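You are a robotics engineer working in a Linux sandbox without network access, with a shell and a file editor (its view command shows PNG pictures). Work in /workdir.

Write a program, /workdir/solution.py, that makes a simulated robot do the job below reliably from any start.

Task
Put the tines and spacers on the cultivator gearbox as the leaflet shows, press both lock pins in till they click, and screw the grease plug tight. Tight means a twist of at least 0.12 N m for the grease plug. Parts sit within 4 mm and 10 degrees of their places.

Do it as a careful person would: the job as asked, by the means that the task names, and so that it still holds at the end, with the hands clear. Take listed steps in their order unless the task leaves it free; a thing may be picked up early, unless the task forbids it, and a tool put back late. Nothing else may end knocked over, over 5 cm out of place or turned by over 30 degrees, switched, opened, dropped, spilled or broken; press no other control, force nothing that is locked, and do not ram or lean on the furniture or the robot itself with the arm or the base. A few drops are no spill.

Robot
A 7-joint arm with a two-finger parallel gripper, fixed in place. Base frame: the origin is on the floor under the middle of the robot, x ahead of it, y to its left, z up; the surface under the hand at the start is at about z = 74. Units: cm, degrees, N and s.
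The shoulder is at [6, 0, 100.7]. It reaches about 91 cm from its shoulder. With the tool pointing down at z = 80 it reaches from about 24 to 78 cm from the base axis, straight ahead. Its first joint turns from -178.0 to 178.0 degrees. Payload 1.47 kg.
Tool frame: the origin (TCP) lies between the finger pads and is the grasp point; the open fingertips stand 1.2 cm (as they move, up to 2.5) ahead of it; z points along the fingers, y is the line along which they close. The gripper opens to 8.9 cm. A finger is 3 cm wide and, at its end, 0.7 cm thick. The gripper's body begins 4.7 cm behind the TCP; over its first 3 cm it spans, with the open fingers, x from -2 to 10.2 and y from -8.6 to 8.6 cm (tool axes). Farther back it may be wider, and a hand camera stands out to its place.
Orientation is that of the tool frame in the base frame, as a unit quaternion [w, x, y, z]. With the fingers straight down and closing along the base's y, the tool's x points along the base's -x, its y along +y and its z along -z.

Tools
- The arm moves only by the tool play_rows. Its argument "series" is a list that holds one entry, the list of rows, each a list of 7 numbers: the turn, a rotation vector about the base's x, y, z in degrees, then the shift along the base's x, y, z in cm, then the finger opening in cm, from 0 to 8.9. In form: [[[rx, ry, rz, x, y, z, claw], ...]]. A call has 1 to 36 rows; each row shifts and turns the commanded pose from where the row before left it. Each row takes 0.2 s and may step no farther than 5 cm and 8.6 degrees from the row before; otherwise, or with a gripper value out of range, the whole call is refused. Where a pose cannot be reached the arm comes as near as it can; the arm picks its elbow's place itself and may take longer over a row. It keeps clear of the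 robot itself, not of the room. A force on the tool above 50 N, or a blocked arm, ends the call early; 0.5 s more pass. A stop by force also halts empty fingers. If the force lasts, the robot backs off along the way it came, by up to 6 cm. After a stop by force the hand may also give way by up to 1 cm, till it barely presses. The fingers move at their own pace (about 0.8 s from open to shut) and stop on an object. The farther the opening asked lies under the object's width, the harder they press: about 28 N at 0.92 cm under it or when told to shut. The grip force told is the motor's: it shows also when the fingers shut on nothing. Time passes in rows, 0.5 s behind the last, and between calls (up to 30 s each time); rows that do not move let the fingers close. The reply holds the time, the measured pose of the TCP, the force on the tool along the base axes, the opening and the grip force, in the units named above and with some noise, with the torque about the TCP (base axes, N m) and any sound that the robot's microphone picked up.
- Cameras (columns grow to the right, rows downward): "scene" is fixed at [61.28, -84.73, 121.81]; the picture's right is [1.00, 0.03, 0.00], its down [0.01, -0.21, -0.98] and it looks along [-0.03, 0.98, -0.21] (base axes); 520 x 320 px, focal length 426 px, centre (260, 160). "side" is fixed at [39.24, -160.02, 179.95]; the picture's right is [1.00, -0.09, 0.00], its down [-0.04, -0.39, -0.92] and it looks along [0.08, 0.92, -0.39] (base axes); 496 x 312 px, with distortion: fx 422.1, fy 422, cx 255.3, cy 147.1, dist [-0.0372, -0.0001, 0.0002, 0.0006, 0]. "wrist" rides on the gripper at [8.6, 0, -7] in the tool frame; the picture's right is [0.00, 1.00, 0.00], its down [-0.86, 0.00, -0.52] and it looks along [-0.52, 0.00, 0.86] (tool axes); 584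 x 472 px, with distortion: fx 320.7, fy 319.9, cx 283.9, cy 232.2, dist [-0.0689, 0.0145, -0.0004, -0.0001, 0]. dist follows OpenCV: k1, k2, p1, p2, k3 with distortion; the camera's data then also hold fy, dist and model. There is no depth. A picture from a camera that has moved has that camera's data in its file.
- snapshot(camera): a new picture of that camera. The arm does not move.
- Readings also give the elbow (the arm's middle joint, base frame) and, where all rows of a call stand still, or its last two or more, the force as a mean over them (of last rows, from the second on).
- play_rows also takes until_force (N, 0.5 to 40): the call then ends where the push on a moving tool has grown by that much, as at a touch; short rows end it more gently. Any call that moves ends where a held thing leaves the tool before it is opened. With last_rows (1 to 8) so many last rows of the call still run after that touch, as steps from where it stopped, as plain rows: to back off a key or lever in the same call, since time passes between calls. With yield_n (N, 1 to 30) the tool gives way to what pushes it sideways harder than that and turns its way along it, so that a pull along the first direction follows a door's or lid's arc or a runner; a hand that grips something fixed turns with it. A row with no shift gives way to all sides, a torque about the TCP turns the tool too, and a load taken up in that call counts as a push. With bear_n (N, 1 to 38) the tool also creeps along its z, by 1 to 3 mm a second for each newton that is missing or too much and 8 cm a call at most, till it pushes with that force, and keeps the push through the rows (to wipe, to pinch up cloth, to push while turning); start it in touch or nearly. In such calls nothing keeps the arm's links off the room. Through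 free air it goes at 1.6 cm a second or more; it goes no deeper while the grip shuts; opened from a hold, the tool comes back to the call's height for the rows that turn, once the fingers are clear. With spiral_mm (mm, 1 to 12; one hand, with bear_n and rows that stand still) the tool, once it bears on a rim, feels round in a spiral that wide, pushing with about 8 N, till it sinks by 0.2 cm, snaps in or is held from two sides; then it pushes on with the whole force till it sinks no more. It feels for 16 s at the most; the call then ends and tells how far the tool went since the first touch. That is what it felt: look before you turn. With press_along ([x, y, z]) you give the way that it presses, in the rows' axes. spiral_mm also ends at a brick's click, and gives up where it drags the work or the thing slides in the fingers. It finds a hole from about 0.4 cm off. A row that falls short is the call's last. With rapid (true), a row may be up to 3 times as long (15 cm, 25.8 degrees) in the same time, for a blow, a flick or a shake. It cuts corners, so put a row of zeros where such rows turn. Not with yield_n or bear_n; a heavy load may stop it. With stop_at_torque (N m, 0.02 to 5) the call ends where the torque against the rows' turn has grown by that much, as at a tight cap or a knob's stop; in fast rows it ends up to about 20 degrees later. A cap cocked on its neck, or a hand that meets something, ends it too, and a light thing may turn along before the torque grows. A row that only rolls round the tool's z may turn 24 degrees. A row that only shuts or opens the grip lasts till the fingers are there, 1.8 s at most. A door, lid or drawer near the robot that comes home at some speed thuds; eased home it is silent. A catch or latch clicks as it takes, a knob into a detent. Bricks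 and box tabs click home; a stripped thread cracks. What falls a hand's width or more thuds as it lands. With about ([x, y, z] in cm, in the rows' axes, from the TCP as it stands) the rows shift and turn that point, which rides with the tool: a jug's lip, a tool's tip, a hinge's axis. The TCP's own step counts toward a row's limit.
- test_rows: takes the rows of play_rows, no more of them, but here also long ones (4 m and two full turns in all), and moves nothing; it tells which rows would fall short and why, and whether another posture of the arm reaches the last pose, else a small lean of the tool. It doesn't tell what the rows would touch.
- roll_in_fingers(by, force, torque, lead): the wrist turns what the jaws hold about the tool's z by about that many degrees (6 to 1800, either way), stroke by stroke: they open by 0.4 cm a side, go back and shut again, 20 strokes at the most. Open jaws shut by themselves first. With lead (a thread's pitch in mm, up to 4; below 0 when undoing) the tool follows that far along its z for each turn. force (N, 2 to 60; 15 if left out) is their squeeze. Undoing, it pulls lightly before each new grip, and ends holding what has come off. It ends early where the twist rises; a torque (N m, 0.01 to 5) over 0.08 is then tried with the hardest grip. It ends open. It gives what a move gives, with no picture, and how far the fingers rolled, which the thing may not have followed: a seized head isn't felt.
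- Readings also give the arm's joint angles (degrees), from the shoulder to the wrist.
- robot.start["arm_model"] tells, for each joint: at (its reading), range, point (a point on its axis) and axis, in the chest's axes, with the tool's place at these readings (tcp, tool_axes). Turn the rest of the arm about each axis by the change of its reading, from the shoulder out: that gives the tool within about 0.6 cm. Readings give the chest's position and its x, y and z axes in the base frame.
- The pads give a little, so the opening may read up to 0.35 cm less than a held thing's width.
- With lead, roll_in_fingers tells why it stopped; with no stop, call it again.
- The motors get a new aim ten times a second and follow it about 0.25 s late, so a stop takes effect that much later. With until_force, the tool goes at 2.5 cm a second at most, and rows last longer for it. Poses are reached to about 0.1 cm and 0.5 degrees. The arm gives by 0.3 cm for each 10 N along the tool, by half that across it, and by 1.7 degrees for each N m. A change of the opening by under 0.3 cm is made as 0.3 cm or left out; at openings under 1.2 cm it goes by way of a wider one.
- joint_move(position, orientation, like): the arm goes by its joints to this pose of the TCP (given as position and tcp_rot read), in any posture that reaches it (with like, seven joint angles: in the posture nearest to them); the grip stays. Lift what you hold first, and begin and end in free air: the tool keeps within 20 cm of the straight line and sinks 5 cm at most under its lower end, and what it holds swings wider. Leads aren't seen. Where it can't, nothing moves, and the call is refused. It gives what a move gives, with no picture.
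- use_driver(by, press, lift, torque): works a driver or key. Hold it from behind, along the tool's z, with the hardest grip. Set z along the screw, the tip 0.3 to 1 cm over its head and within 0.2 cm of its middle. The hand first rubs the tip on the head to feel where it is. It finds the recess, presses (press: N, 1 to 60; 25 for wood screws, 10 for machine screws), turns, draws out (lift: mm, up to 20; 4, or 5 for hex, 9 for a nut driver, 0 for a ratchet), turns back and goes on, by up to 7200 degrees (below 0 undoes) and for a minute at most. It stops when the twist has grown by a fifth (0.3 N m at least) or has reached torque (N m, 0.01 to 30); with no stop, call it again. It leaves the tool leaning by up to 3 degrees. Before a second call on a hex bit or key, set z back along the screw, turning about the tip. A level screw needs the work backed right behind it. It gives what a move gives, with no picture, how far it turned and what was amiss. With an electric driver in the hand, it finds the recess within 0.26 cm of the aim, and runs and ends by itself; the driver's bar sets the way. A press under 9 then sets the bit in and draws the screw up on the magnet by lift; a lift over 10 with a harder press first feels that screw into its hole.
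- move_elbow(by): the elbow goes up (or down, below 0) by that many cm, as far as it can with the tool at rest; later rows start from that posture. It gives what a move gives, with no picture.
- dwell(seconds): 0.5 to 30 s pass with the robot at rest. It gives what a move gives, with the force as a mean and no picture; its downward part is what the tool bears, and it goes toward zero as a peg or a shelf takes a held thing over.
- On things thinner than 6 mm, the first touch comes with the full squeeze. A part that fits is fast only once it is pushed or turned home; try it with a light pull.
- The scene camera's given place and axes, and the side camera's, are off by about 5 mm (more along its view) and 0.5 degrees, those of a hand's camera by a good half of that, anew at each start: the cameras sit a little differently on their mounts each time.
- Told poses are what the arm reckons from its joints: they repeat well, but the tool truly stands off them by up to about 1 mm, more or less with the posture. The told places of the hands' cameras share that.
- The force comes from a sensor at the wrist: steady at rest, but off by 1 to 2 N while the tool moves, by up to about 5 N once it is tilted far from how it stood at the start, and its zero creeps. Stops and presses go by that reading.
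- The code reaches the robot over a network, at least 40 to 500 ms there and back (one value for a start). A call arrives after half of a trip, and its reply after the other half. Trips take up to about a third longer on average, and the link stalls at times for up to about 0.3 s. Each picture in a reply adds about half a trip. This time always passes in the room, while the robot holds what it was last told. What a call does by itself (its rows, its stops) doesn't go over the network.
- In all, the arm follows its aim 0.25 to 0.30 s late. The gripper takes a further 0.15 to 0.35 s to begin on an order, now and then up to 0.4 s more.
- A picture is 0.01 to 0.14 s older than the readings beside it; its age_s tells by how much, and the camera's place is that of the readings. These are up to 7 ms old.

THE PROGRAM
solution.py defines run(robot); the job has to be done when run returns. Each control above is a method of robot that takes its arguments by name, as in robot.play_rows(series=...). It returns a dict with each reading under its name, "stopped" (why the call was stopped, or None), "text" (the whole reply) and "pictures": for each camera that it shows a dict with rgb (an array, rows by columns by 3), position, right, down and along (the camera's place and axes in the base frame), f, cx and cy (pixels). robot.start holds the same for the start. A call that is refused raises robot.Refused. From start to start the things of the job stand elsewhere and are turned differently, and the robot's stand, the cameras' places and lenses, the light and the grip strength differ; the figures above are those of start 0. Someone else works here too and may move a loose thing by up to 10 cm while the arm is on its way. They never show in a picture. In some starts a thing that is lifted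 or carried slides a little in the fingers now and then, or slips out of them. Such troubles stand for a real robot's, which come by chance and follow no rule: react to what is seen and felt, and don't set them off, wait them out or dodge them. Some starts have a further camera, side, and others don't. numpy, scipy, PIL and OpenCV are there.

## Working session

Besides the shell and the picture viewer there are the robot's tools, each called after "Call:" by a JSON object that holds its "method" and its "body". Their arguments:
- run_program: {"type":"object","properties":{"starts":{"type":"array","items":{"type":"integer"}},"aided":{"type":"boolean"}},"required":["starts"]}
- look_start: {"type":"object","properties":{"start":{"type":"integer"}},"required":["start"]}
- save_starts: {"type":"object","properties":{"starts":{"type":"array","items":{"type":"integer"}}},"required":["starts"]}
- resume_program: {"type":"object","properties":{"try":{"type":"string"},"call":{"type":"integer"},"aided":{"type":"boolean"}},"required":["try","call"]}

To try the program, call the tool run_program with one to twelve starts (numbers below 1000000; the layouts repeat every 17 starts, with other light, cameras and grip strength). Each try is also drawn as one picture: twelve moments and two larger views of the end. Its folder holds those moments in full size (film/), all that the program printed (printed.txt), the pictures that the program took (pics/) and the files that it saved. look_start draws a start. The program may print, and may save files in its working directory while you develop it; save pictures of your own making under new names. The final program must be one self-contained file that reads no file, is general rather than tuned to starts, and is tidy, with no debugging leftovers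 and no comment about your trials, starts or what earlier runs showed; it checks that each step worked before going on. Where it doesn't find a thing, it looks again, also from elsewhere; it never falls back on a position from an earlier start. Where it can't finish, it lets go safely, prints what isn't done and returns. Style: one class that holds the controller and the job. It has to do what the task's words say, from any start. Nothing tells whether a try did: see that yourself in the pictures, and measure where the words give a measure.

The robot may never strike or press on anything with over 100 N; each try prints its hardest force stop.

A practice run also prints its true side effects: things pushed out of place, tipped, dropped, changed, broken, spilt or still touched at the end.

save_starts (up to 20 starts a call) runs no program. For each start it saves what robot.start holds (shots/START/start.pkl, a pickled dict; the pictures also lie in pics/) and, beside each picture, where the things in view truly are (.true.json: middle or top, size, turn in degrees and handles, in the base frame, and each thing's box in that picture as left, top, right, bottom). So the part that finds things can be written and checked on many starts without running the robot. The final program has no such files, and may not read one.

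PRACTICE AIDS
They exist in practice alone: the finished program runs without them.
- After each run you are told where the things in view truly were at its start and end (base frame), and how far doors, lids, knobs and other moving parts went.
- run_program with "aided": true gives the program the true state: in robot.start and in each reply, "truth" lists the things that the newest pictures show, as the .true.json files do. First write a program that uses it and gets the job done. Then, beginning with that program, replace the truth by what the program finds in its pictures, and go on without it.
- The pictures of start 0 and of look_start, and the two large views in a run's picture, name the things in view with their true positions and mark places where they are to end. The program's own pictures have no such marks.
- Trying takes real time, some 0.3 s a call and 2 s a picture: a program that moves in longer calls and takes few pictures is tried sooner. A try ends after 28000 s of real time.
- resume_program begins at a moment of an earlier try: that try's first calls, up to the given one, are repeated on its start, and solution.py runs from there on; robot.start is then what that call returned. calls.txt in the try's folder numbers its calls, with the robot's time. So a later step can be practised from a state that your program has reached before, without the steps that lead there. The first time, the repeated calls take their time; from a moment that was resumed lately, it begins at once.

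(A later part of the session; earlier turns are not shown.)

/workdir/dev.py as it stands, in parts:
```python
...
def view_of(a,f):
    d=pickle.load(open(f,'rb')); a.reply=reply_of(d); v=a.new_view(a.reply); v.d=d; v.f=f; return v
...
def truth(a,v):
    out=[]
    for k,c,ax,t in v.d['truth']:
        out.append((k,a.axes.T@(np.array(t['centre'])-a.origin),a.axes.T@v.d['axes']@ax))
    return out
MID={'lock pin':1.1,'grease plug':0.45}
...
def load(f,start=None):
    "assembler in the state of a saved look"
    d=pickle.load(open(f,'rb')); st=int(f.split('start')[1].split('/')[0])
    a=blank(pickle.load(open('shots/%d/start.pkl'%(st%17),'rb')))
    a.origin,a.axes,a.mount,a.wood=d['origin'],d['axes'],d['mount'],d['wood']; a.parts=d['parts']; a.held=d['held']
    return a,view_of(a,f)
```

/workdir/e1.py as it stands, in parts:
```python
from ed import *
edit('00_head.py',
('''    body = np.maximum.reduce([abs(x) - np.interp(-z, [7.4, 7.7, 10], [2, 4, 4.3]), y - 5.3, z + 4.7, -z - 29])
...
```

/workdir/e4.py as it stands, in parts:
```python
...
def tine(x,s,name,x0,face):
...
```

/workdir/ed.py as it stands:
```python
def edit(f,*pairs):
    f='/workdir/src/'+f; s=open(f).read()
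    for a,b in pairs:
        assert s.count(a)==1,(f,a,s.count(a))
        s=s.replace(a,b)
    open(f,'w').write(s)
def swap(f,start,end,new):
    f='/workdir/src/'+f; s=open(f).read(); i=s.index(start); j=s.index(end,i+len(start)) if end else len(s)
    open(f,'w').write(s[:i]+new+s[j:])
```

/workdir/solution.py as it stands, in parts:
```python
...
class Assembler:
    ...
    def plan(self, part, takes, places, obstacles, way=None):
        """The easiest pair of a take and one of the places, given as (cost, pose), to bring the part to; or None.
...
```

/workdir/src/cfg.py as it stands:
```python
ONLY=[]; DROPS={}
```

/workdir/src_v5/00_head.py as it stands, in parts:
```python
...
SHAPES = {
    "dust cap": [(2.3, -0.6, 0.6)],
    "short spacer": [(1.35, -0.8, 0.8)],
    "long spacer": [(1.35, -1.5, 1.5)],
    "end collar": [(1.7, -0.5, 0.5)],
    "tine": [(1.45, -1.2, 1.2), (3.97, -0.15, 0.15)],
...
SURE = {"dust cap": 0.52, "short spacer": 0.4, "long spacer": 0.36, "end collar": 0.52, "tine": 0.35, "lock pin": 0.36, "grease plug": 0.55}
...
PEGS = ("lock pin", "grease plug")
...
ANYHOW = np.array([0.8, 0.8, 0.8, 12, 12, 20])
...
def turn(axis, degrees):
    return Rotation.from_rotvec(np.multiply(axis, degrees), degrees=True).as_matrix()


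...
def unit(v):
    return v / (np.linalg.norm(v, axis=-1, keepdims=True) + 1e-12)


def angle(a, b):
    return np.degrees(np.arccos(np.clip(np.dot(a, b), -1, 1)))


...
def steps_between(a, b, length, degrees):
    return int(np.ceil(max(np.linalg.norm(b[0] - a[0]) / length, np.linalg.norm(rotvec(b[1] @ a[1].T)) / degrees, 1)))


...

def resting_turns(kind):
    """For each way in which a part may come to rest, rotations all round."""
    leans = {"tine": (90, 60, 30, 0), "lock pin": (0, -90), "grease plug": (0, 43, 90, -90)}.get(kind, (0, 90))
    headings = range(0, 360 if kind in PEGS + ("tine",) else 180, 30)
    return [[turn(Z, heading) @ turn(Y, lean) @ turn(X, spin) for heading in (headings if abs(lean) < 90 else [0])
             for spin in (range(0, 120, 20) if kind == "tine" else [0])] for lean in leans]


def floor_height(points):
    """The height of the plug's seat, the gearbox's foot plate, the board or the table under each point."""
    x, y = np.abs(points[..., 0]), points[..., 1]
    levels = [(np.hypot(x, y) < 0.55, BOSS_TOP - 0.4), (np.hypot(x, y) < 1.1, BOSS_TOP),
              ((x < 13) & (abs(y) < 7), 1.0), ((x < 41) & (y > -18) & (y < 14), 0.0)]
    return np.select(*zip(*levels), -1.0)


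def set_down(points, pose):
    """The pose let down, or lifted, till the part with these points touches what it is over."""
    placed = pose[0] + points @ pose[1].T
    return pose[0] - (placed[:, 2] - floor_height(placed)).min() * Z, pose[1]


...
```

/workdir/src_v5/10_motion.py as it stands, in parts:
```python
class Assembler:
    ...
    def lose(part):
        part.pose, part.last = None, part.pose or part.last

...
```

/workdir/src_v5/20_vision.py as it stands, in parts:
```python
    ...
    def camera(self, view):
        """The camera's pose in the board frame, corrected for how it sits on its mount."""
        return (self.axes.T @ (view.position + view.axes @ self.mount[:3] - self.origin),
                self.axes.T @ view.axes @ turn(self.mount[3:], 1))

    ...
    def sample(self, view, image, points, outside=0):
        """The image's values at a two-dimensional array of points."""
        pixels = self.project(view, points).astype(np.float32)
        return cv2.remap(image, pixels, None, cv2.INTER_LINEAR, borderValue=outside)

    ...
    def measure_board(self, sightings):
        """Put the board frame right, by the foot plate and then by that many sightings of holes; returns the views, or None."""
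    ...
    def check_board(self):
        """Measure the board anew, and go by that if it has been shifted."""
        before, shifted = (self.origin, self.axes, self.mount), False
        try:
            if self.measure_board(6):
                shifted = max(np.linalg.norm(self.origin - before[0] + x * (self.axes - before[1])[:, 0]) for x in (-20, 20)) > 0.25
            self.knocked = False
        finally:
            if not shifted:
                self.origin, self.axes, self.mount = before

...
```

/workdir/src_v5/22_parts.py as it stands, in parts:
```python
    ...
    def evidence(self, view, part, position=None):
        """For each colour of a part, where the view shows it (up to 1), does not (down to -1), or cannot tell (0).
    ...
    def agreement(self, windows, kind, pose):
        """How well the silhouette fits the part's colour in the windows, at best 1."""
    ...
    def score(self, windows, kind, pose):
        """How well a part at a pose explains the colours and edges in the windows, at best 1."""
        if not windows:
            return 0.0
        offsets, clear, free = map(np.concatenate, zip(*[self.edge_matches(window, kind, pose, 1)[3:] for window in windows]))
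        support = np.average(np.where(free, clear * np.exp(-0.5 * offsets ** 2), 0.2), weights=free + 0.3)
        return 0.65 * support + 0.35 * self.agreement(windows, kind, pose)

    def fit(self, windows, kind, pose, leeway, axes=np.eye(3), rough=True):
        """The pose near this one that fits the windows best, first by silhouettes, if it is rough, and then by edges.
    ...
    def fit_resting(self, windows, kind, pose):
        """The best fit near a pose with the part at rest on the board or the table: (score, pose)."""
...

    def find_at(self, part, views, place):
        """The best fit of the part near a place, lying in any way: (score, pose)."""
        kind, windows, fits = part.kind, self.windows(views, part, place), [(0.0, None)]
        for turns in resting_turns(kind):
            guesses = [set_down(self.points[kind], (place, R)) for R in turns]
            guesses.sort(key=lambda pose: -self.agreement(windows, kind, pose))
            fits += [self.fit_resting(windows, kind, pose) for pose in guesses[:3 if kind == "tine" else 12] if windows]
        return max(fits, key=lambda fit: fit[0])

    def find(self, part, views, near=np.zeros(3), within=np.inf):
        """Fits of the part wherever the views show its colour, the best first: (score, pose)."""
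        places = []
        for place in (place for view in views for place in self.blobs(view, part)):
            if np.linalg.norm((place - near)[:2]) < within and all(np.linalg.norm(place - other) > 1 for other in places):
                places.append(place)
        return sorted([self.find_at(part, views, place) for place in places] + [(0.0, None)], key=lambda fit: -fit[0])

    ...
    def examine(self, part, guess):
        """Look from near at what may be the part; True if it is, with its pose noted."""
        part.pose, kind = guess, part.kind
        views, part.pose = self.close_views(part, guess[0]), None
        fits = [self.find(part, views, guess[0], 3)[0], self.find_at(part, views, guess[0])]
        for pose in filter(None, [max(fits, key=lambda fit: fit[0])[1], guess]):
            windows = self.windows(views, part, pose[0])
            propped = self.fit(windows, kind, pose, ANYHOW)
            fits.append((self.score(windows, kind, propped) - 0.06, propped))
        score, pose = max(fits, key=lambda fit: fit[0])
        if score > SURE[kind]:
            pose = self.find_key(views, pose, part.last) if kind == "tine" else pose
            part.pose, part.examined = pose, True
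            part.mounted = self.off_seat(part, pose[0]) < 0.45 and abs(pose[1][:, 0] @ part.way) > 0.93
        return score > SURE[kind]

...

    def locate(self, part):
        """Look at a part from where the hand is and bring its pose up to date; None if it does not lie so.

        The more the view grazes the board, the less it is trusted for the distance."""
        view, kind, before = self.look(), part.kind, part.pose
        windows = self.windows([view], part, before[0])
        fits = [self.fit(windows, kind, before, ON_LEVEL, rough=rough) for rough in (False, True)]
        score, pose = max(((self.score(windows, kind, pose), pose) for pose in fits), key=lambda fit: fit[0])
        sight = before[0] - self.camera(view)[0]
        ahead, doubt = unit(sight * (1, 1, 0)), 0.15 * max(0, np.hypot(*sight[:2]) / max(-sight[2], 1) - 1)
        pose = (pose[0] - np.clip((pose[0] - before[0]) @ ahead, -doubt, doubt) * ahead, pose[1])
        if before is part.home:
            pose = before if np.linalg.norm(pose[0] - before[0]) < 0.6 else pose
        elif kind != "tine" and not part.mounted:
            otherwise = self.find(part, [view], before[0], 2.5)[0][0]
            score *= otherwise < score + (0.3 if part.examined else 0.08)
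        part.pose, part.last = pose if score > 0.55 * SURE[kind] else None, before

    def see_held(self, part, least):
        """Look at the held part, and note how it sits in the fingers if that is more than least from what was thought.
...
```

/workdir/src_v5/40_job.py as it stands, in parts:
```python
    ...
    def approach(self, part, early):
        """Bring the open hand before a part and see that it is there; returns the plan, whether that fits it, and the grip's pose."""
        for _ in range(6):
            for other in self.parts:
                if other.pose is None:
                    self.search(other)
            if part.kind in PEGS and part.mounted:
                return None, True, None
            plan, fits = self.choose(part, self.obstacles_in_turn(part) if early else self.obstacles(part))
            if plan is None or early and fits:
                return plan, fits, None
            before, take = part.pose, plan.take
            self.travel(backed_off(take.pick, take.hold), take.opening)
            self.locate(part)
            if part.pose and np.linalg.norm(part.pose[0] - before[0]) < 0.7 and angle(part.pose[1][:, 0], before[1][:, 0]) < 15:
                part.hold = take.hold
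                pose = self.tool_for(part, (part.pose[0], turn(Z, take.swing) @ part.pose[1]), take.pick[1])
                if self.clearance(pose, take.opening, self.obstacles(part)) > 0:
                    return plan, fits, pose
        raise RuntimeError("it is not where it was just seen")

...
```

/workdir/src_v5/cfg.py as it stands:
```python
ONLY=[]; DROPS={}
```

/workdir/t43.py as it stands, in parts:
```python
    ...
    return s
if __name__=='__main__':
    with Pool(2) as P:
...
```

View /workdir/v/a.png

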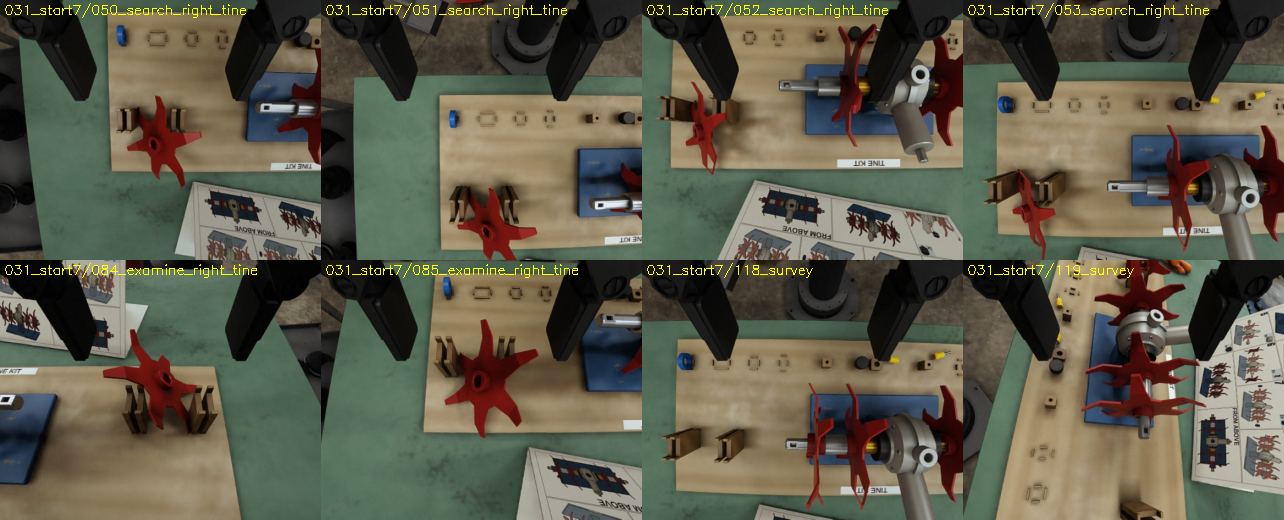

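```bash
cd /workdir && export OMP_NUM_THREADS=1 && python - <<'E'
from ed import *
swap('22_parts.py','    def find_at(self','    def find(self','''    def tumbled(self, part, views, place):
        """The pose near a place in which a tine, turned anyhow, covers most red in the views; by a random search that narrows."""
        random, count = np.random.default_rng(0), 12000
        points, votes = random.choice(self.points["tine"], 70), [self.evidence(view, part)[0][0] for view in views]
        positions, turns = place * (1, 1, 0) + random.uniform((-7, -7, 1), (7, 7, 11), (count, 3)), Rotation.random(count, random)
        for spread in (1.2, 1.0, 0.8, 0.6, 0.4, 0.3, 0.2):
            matrices = turns.as_matrix()
            placed = positions[:, None] + points @ matrices.transpose(0, 2, 1)
            scores = np.minimum(placed[..., 2].min(1) + 1, 0) * 0.1
            for view, vote in zip(views, votes):
                facing = np.hypot((unit(positions - self.camera(view)[0]) * matrices[..., 0]).sum(1), 0.3)
                scores += facing * self.sample(view, cv2.GaussianBlur(np.maximum(vote, 0.4 * vote), (0, 0), 6 * spread), placed).mean(1)
            best = np.argsort(-scores)[:count // 30]
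            pose, best = (positions[best[0]], matrices[best[0]]), np.repeat(best, 30)
            positions = positions[best] + random.normal(0, 0.7 * spread, (count, 3))
            turns = Rotation.from_rotvec(random.normal(0, 0.15 * spread, (count, 3))) * turns[best]
        return pose

    def find_at(self, part, views, place):
        """The best fit of the part near a place, lying in any way: (score, pose)."""
        kind, fits = part.kind, [(0.0, None)]
        if kind == "tine":
            position, R = self.tumbled(part, views, place)
            windows = self.windows(views, part, position)
            poses = [self.fit(windows, kind, (position, R @ turn(X, spin)), ANYHOW) for spin in (0, 60) if windows]
            fits += [(self.score(windows, kind, pose) - 0.02, pose) for pose in poses]
            fits += [self.fit_resting(windows, kind, pose) for pose in poses if abs(pose[1][2, 0]) > 0.97]
        else:
            windows = self.windows(views, part, place)
            for turns in resting_turns(kind):
                guesses = [set_down(self.points[kind], (place, R)) for R in turns]
                guesses.sort(key=lambda pose: -self.agreement(windows, kind, pose))
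                fits += [self.fit_resting(windows, kind, pose) for pose in guesses[:12] if windows]
        return max(fits, key=lambda fit: fit[0])

''')
swap('00_head.py','def resting_turns','def floor_height','''def resting_turns(kind):
    """For each way in which a ring or a peg may come to rest, rotations all round."""
    leans = {"lock pin": (0, -90), "grease plug": (0, 43, 90, -90)}.get(kind, (0, 90))
    headings = range(0, 360 if kind in PEGS else 180, 30)
    return [[turn(Z, heading) @ turn(Y, lean) for heading in (headings if abs(lean) < 90 else [0])] for lean in leans]


''')
E
cat > t50.py <<'E'
from dev import *
from multiprocessing import Pool
import re
def groups():
    out=[]
    for r in sorted(glob.glob('runs/0[2-9][0-9]_*')):
        fs=sorted(glob.glob(r+'/*_search*tine.pkl')+glob.glob(r+'/*_examine*tine.pkl')); prev=None; run=[]
        for f in fs:
            n=int(f.split('/')[-1][:3]); k='search' in f
            run=run+[f] if prev==(n-1,k) else [f]; prev=(n,k)
            if (k and len(run)<=2) or (not k and len(run)==2): out.append(list(run))
    return [g for g in out if not ('031_start7' in g[0] and int(g[0].split('/')[-1][:3])>135)]
def one(g):
    a,v=load(g[-1]); 
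    for q in a.parts:
        if not hasattr(q,'examined'): q.examined=False
    side=1 if 'right' in g[0] else -1
    c=[p for p in a.parts if p.kind=='tine' and p.side==side and not p.mounted]; p=([q for q in c if q.pose is None]+c)[0]; p.pose=None
    vs=[view_of(a,f) for f in g]; t=time.time(); F=a.find(p,vs); s,pose=F[0]
    T=[x for v in vs for x in truth(a,v) if x[0]=='tine' and all(np.linalg.norm(x[1]-q.pose[0])>2 for q in a.parts if q.kind=='tine' and q.pose)]
    e='' if not T else 'true %s'%T[0][1].round(1)+('' if pose is None else ' err %.1f tilt %.0f/%.0f'%(np.linalg.norm(pose[0]-T[0][1]),90-abs(90-angle(pose[1][:,0],Z)),90-abs(90-angle(T[0][2],Z))))
    return '%s n%d %.0fs %s %s'%(g[-1][5:-9].replace('start','').replace('_right','').replace('_left',''),len(g),time.time()-t,np.round([f[0] for f in F[:3]],2),e)
if __name__=='__main__':
    with Pool(2) as P:
        for s in P.imap(one,groups()): print(s,flush=True)
E
time python t50.py
```

```text
021_0/008_search n1 1s [0.22 0.  ] true [27.5  2.5  7.7] err 7.2 tilt 84/90
021_0/010_examine n2 3s [0.12 0.07 0.  ] true [27.5  2.5  7.7] err 0.6 tilt 56/90
021_0/014_search n1 1s [0.75 0.  ] true [-19.4  -4.6   1.2] err 0.3 tilt 1/0
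021_0/016_examine n2 5s [0.73 0.72 0.  ] true [-19.4  -4.6   1.2] err 0.2 tilt 0/0
021_2/008_search n1 1s [0.24 0.  ] true [27.4  2.4  7.7] err 6.5 tilt 84/90
021_2/009_search n2 3s [0.18 0.16 0.  ] true [27.4  2.4  7.7] err 1.8 tilt 79/90
021_2/011_examine n2 3s [0.19 0.18 0.  ] true [27.4  2.4  7.7] err 0.2 tilt 32/90
021_2/015_search n1 1s [0.26 0.  ] true [-27.7   2.4   7.7] err 6.4 tilt 71/90
021_2/017_examine n2 3s [0.67 0.47 0.  ] true [-27.7   2.4   7.7] err 0.2 tilt 90/90
021_2/021_examine n2 10s [0.71 0.71 0.7 ] true [-16.6   0.8   1.7] err 0.2 tilt 6/5
021_5/008_search n1 1s [0.79 0.  ] true [20.   5.7  1.7] err 0.3 tilt 6/5
021_5/010_examine n2 4s [0.75 0.75 0.  ] true [20.   5.7  1.7] err 0.1 tilt 4/5
022_10/025_search n1 4s [0.39 0.32 0.29] true [-30.6   2.1   7.7] err 65.5 tilt 88/90
022_10/026_search n2 7s [0.64 0.64 0.47] true [-30.6   2.1   7.7] err 39.4 tilt 90/90
022_10/029_examine n2 4s [0.74 0.74 0.2 ] true [-30.6   2.1   7.7] err 39.4 tilt 90/90
022_10/035_examine n2 5s [0.52 0.39 0.27] true [-30.6   2.1   7.7] err 44.9 tilt 80/90
024_10/030_examine n2 3s [0.24 0.2  0.  ] true [27.5  2.4  7.7] err 1.0 tilt 78/90
024_11/030_examine n2 3s [0.7  0.17 0.  ] true [27.7  2.6  7.7] err 0.2 tilt 90/90
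024_12/039_examine n2 3s [0.57 0.57 0.  ] true [27.7  2.5  7.7] err 0.2 tilt 90/90
024_13/027_examine n2 3s [0.16 0.15 0.  ] true [27.4  2.5  7.7] err 0.2 tilt 65/90
025_15/035_search n1 1s [0.75 0.  ] true [21.5 -8.9  1.2] err 0.2 tilt 0/0
025_15/037_examine n2 2s [0.75 0.  ] true [21.5 -8.9  1.2] err 0.2 tilt 0/0
025_15/042_examine n2 3s [0.27 0.27 0.  ] true [26.8 -0.6  7.3] err 3.3 tilt 48/74
025_16/032_examine n2 3s [0.07 0.05 0.  ] true [36.3  2.4  7.7] err 2.4 tilt 37/90
031_42/041_examine n2 3s [0.72 0.72 0.  ] true [-36.3   0.9   9. ] err 0.2 tilt 90/90
031_7/050_search n1 1s [0.64 0.  ] true [30.9  6.6  5.2] err 1.2 tilt 42/44
031_7/051_search n2 3s [0.67 0.67 0.  ] true [30.9  6.6  5.2] err 0.1 tilt 44/44
031_7/060_search n1 0s [0.] true [30.9  6.6  5.2]
031_7/061_search n2 0s [0.] true [30.9  6.6  5.2]
031_7/067_search n1 1s [0.65 0.  ] true [30.9  6.6  5.2] err 1.3 tilt 41/44
031_7/068_search n2 3s [0.67 0.67 0.  ] true [30.9  6.6  5.2] err 0.1 tilt 44/44
031_7/083_search n1 1s [0.65 0.  ] true [30.9  6.6  5.2] err 1.2 tilt 42/44
031_7/085_examine n2 3s [0.55 0.54 0.  ] true [30.9  6.6  5.2] err 0.4 tilt 43/44
031_7/096_search n1 1s [0.75 0.  ] true [-37.9  -7.6   1.2] err 0.1 tilt 1/0
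031_7/098_examine n2 5s [0.73 0.73 0.  ] true [-37.9  -7.6   1.2] err 0.1 tilt 0/0
031_7/103_examine n2 3s [0.72 0.72 0.  ] true [-27.   -0.8   7.3] err 0.1 tilt 73/73
031_7/108_examine n2 3s [0.73 0.73 0.  ] true [-26.9  -0.7   7.3] err 0.2 tilt 74/74
031_7/113_examine n2 3s [0.68 0.67 0.  ] true [-27.5   2.5   7.7] err 0.2 tilt 90/90
031_7/120_search n1 1s [0.26 0.  ] true [-27.5   2.7   7.7] err 7.1 tilt 83/90
031_7/121_search n2 3s [0.22 0.22 0.  ] true [-27.5   2.7   7.7] err 0.8 tilt 80/90
031_7/128_search n1 1s [0.26 0.  ] true [-27.5   2.7   7.7] err 4.5 tilt 51/90
031_7/130_search n1 0s [0.] true [-27.5   2.7   7.7]
031_7/132_search n1 0s [0.] true [-27.5   2.7   7.7]
031_7/133_search n2 0s [0.] true [-27.5   2.7   7.7]
real	1m0.463s
user	1m53.382s
sys	0m2.197s
```

```bash
cd /workdir && export OMP_NUM_THREADS=1 && python - <<'E'
from ed import *
swap('22_parts.py','    def tumbled(self','    def find_at(self','''    def tumbled(self, part, views, place, upright):
        """The pose near a place in which a tine covers most red in the views, by a random search that narrows.

        The tine is turned anyhow, or it stands upright as in a holder."""
        random, count = np.random.default_rng(0), 12000
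        points, votes = random.choice(self.points["tine"], 70), [self.evidence(view, part)[0][0] for view in views]
        positions = place * (1, 1, 0) + random.uniform((-9, -9, 7 if upright else 1), (9, 9, 11), (count, 3))
        freedom = np.array([1, 0.03, 0.03] if upright else [1, 1, 1])
        turns = Rotation.from_rotvec(random.normal(0, 2, (count, 3)) * freedom)
        for spread in (1.2, 1.0, 0.8, 0.6, 0.4, 0.3, 0.2):
            matrices = turns.as_matrix()
            placed = positions[:, None] + points @ matrices.transpose(0, 2, 1)
            scores = np.minimum(placed[..., 2].min(1) + 1, 0) * 0.1
            for view, vote in zip(views, votes):
                facing = np.hypot((unit(positions - self.camera(view)[0]) * matrices[..., 0]).sum(1), 0.3)
                vote = cv2.GaussianBlur(np.maximum(vote, (1 - 0.5 * spread) * vote), (0, 0), 6 * spread)
                scores += facing * self.sample(view, vote, placed).mean(1)
            best = np.argsort(-scores)[:count // 30]
            pose, best = (positions[best[0]], matrices[best[0]]), np.repeat(best, 30)
            positions = positions[best] + random.normal(0, 0.7 * spread, (count, 3))
            turns = Rotation.from_rotvec(random.normal(0, 0.15 * spread, (count, 3)) * freedom) * turns[best]
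        return pose

''')
edit('22_parts.py',('''        if kind == "tine":
            position, R = self.tumbled(part, views, place)
            windows = self.windows(views, part, position)
            poses = [self.fit(windows, kind, (position, R @ turn(X, spin)), ANYHOW) for spin in (0, 60) if windows]
            fits += [(self.score(windows, kind, pose) - 0.02, pose) for pose in poses]
            fits += [self.fit_resting(windows, kind, pose) for pose in poses if abs(pose[1][2, 0]) > 0.97]
''','''        if kind == "tine":
            for position, R in (self.tumbled(part, views, place, upright) for upright in (False, True)):
                windows = self.windows(views, part, position)
                poses = [self.fit(windows, kind, (position, R @ turn(X, spin)), ANYHOW) for spin in (0, 60) if windows]
                fits += [(self.score(windows, kind, pose) - 0.02, pose) for pose in poses]
                fits += [self.fit_resting(windows, kind, pose) for pose in poses if abs(pose[1][2, 0]) > 0.97]
'''))
E
time python t50.py | grep -vE 'err 0\.[0-3] tilt [0-9]/' 
```

```text
021_0/008_search n1 2s [0.56 0.  ] true [27.5  2.5  7.7] err 0.1 tilt 90/90
021_0/010_examine n2 6s [0.58 0.58 0.  ] true [27.5  2.5  7.7] err 0.2 tilt 90/90
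021_2/008_search n1 2s [0.63 0.  ] true [27.4  2.4  7.7] err 0.2 tilt 90/90
021_2/009_search n2 6s [0.61 0.6  0.  ] true [27.4  2.4  7.7] err 0.2 tilt 90/90
021_2/011_examine n2 6s [0.65 0.64 0.  ] true [27.4  2.4  7.7] err 0.2 tilt 90/90
021_2/015_search n1 2s [0.66 0.  ] true [-27.7   2.4   7.7] err 0.3 tilt 90/90
021_2/017_examine n2 6s [0.67 0.67 0.  ] true [-27.7   2.4   7.7] err 0.2 tilt 90/90
022_10/025_search n1 8s [0.67 0.48 0.46] true [-30.6   2.1   7.7] err 39.4 tilt 90/90
022_10/026_search n2 15s [0.64 0.64 0.48] true [-30.6   2.1   7.7] err 39.4 tilt 90/90
022_10/029_examine n2 8s [0.74 0.74 0.2 ] true [-30.6   2.1   7.7] err 39.4 tilt 90/90
022_10/035_examine n2 10s [0.64 0.53 0.2 ] true [-30.6   2.1   7.7] err 64.3 tilt 90/90
024_10/030_examine n2 6s [0.69 0.69 0.  ] true [27.5  2.4  7.7] err 0.2 tilt 90/90
024_11/030_examine n2 6s [0.7 0.7 0. ] true [27.7  2.6  7.7] err 0.2 tilt 90/90
024_12/039_examine n2 7s [0.58 0.57 0.  ] true [27.7  2.5  7.7] err 0.2 tilt 90/90
024_13/027_examine n2 6s [0.64 0.64 0.  ] true [27.4  2.5  7.7] err 0.2 tilt 90/90
025_15/042_examine n2 6s [0.66 0.66 0.  ] true [26.8 -0.6  7.3] err 0.3 tilt 74/74
025_16/032_examine n2 6s [0.64 0.64 0.  ] true [36.3  2.4  7.7] err 0.2 tilt 90/90
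031_42/041_examine n2 6s [0.72 0.72 0.  ] true [-36.3   0.9   9. ] err 0.2 tilt 90/90
031_7/050_search n1 2s [0.65 0.  ] true [30.9  6.6  5.2] err 1.1 tilt 42/44
031_7/051_search n2 6s [0.67 0.67 0.  ] true [30.9  6.6  5.2] err 0.1 tilt 44/44
031_7/060_search n1 0s [0.] true [30.9  6.6  5.2]
031_7/061_search n2 0s [0.] true [30.9  6.6  5.2]
031_7/067_search n1 2s [0.64 0.  ] true [30.9  6.6  5.2] err 1.3 tilt 41/44
031_7/068_search n2 6s [0.67 0.67 0.  ] true [30.9  6.6  5.2] err 0.1 tilt 44/44
031_7/083_search n1 2s [0.64 0.  ] true [30.9  6.6  5.2] err 1.5 tilt 41/44
031_7/085_examine n2 6s [0.61 0.59 0.  ] true [30.9  6.6  5.2] err 0.1 tilt 43/44
031_7/103_examine n2 6s [0.72 0.72 0.  ] true [-27.   -0.8   7.3] err 0.1 tilt 73/73
031_7/108_examine n2 6s [0.73 0.73 0.  ] true [-26.9  -0.7   7.3] err 0.2 tilt 74/74
031_7/113_examine n2 6s [0.68 0.68 0.  ] true [-27.5   2.5   7.7] err 0.2 tilt 90/90
031_7/120_search n1 2s [0.63 0.  ] true [-27.5   2.7   7.7] err 0.2 tilt 90/90
031_7/121_search n2 6s [0.63 0.63 0.  ] true [-27.5   2.7   7.7] err 0.2 tilt 90/90
031_7/128_search n1 2s [0.25 0.  ] true [-27.5   2.7   7.7] err 4.3 tilt 66/90
031_7/130_search n1 0s [0.] true [-27.5   2.7   7.7]
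031_7/132_search n1 0s [0.] true [-27.5   2.7   7.7]
031_7/133_search n2 0s [0.] true [-27.5   2.7   7.7]
real	1m52.301s
user	3m33.153s
sys	0m4.102s
```

```bash
cd /workdir && export OMP_NUM_THREADS=1 && cat > t51.py <<'E'
from dev import *
from multiprocessing import Pool
def one(f):
    a,v=load(f); out=[]
    if a.held: return out
    for p in a.parts:
        if p.pose is None or p.mounted or p.kind=='tine': continue
        w=a.windows([v],p,p.pose[0])
        if not w: continue
        T=[np.linalg.norm(x[1]-p.pose[0]-MID.get(p.kind,0)*p.pose[1][:,0]) for x in truth(a,v) if x[0]==p.kind]
        out.append((p.kind,min(T+[99]),a.agreement(w,p.kind,p.pose),f,np.linalg.norm(w[0].eye-p.pose[0])))
    return out
if __name__=='__main__':
    fs=[f for f in sorted(glob.glob('runs/025*/*_locate*')+glob.glob('runs/031*/*_locate*')+glob.glob('runs/031*/0[1-9]*_survey*'))]
    print(len(fs))
    with Pool(2) as P: R=[r for o in P.map(one,fs) for r in o]
    pickle.dump(R,open('v/r51.p','wb'))
    for k in SHAPES:
        for name,sel in (('present',lambda d:d<0.8),('absent',lambda d:1.5<d<99),('unlisted',lambda d:d==99)):
            x=[r[2] for r in R if r[0]==k and sel(r[1])]
            if x: print(k,name,len(x),np.percentile(x,[0,1,5,25,50,75,100]))
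E
time python t51.py
```

```text
332
dust cap present 73 [-0.05 -0.01  0.12  0.33  0.77  0.81  0.89]
short spacer present 96 [0.   0.06 0.22 0.55 0.69 0.74 0.85]
short spacer unlisted 2 [0. 0. 0. 0. 0. 0. 0.]
long spacer present 135 [-0.05 -0.03 -0.    0.06  0.29  0.35  0.47]
long spacer absent 2 [0. 0. 0. 0. 0. 0. 0.]
end collar present 191 [0.   0.01 0.41 0.58 0.65 0.74 0.86]
end collar absent 5 [-0.66 -0.66 -0.64 -0.57 -0.46 -0.4  -0.12]
lock pin present 350 [-0.43 -0.2  -0.04  0.22  0.45  0.58  0.82]
lock pin absent 9 [-0.99 -0.99 -0.97 -0.23  0.    0.    0.  ]
lock pin unlisted 5 [-0.45 -0.43 -0.36  0.    0.    0.    0.  ]
grease plug present 146 [-0.43 -0.31 -0.01  0.32  0.62  0.76  0.91]
grease plug absent 40 [-1.   -1.   -1.   -0.88  0.    0.    0.  ]
grease plug unlisted 1 [-0.29 -0.29 -0.29 -0.29 -0.29 -0.29 -0.29]
real	0m34.266s
user	0m55.940s
sys	0m8.059s
```

```bash
cd /workdir && python - <<'E'
from ed import *
edit('22_parts.py',('''    def locate(self, part):''','''    def notice_moves(self, views):
        """Forget the pose of each loose ring or peg whose place a view shows bare."""
        for part in self.parts:
            if part.pose and part is not self.held and not part.mounted and part.kind != "tine":
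                if any(self.agreement([window], part.kind, part.pose) < -0.6 for window in self.windows(views, part, part.pose[0])):
                    self.lose(part)

    def locate(self, part):'''),
('''        part.pose, part.last = pose if score > 0.55 * SURE[kind] else None, before
''','''        part.pose, part.last = pose if score > 0.55 * SURE[kind] else None, before
        self.notice_moves([view])
'''))
edit('20_vision.py',('''        """Measure the board anew, and go by that if it has been shifted."""
        before, shifted = (self.origin, self.axes, self.mount), False
        try:
            if self.measure_board(6):
''','''        """Measure the board anew, and go by that if it has been shifted; see whether the loose parts are where they were."""
        before, shifted = (self.origin, self.axes, self.mount), False
        try:
            views = self.measure_board(6)
            if views:
                self.notice_moves(views)
'''))
edit('40_job.py',("if part.pose and np.linalg.norm(part.pose[0] - before[0]) < 0.7 and angle(part.pose[1][:, 0], before[1][:, 0]) < 15:",
"if all(other.pose for other in self.parts) and steps_between(before, part.pose, 0.7, 15) == 1:"))
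E
grep -h 'limit' runs/0*/log.txt | cut -c1-60,175-260 | sed 's/  */ /g'; grep -l 'limit' runs/0*/log.txt; grep -h -c 'snap' runs/0[12][0-9]*/log.txt runs/03*/log.txt | paste -sd+ | bc; grep -n -B6 -A2 'limit' runs/031_start13/log.txt | cut -c1-150| sed 's/  */ /g'; awk '$0 ~ /./' runs/031_start13/calls.txt | awk '{ if ($0 ~ /62[0-9]\./) print }' | cut -c1-250 | head
```

```text
 549 STOP stopped in row 8: the force on the tool passed it3]snap c [16.37 -0.16 16. ] l0 h-0 w 0.0 j [-15 63 11 73 66]
 594 STOP stopped in row 7: the force on the tool passed it3]snap c [-16.29 0.18 16.02] l1 h180 w 0.0 j [ 15 75 -10 68 -75]
 634 STOP stopped in row 7: the force on the tool passed itnap c [-16.39 -0.02 16.02] l0 h-180 w 0.53 j [ 38 88 -22 66 -62]
 793 STOP stopped in row 8: the force on the tool passed itnap c [-16.38 0.15 16.08] l1 h180 w 0.0 j [ 26 91 -14 63 -71]
 289 STOP stopped in row 4: the force on the tool passed it6] c [25.46 1.29 13.15] l3 h89 w 0.32 j [-13 112 1 55 -17]
 289 right tine TROUBLE the arm met something: stopped in ronow the measured one c [25.46 1.29 13.15] l3 h89 w 0.32 j [-13 112 1 55 -17]
 470 STOP stopped in row 7: the force on the tool passed it9]snap c [16.3 0.16 15.94] l1 h0 w 0.0 j [ 16 62 -12 74 76]
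 628 STOP stopped in row 8: the force on the tool passed it4]snap c [-16.34 -0.17 16.06] l9 h180 w 0.0 j [-19 64 11 64 -68]
runs/019_start12/log.txt
runs/019_start4/log.txt
runs/019_start6/log.txt
runs/022_start10/log.txt
runs/022_start5/log.txt
runs/031_start13/log.txt
55- 538 right lock pin let go c [15.56 0. 14. ] l45 h-20 w 1.29 j [-29 90 66 75 61]
56- 555 heard snap c [16.23 0.02 16. ] l1 h-0 w 0.0 j [-40 75 28 73 73]
57- plan left lock pin True 5.5/6.4 w1.3 o1.8 sl35 sw0 [-15.55 0. 14.05]
58- 572 left lock pin #37 located [-0. 0.1 0. ] err mm[0 3 0] tilt 81/101 c [ -8.88 -22.59 3.43] l65 h144 w 1.8 j [ -3 149 138 54 -169]
59- 585 left lock pin #38 held err mm[ 1 1 -1] tilt 180/3 c [-15.59 -0.01 15.45] l35 h-140 w 1.29 j [-32 62 -11 68 -91]
60- 590 left lock pin let go c [-15.43 0.01 14.38] l35 h-140 w 1.29 j [-32 64 -12 66 -90]
61: 628 STOP stopped in row 8: the force on the tool passed its limit at 67 N (the readings are from after the stop); the commanded pose is now the m
62- plan grease plug True 0.0/0.4 w2.5 o4.1 sl0 sw0 [ 0. 0. 17.55]
63- 638 grease plug #39 located [0. 0. 0.] err mm[1 0 0] tilt 180/0 c [ 1.33 -16.41 7.58] l0 h100 w 4.05 j [-33 124 14 42 -5]
294 620.6 s play_rows
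295 621.7 s play_rows
296 622.7 s play_rows
297 625.4 s play_rows
298 627.5 s play_rows
299 628.7 s play_rowsbash: bc: command not found
```

```bash
cd /workdir && grep -h 'limit' runs/0*/log.txt | grep -o 'limit at [0-9]* N' | tr '\n' ' '; cat runs/0*/log.txt | grep -c snap; grep -h 'snap' runs/0*/log.txt | grep -v limit | grep STOP | cut -c1-90 | head -5;  grep -h 'snap' runs/0*/log.txt | grep -v STOP | wc -l; head -5 runs/031_start13/calls.txt
```

```text
limit at 70 N limit at 52 N limit at 62 N limit at 59 N limit at 55 N limit at 55 N limit at 59 N limit at 67 N 47
41
1 5.0 s play_rows
2 6.0 s play_rows
3 7.0 s play_rows
4 7.2 s snapshot
5 9.4 s play_rows
```

```bash
cd /workdir && python - <<'E'
from ed import *
edit('40_job.py',("if all(other.pose for other in self.parts) and steps_between(before, part.pose, 0.7, 15) == 1:",
"""if (all(other.pose for other in self.parts) and np.linalg.norm(part.pose[0] - before[0]) < 0.7
                    and angle(part.pose[1][:, 0], before[1][:, 0]) < 15):"""))
E
cat > lg.sh <<'E'
#!/bin/bash
# lg.sh run start : condensed log
grep -E 'STOP|TROUBLE|CHANGED|examined|search|plan.*(False|None)' /workdir/runs/$1_start$2/log.txt | grep -vE 'STOP None|rose to the torque|it sank' | sed 's/  */ /g; s/array//g; s/ j \[.*//; s/; the commanded pose[a-z ,'"'"']*//; s/stopped in row [0-9]*: //; s/(\[/[/g; s/\])/]/g' | cut -c1-190
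E
chmod +x lg.sh; ./mk.sh src/stub.py src/cfg.py; python -c "import ast;ast.parse(open('/workdir/solution.py').read())"
```

```text
(no output)
```

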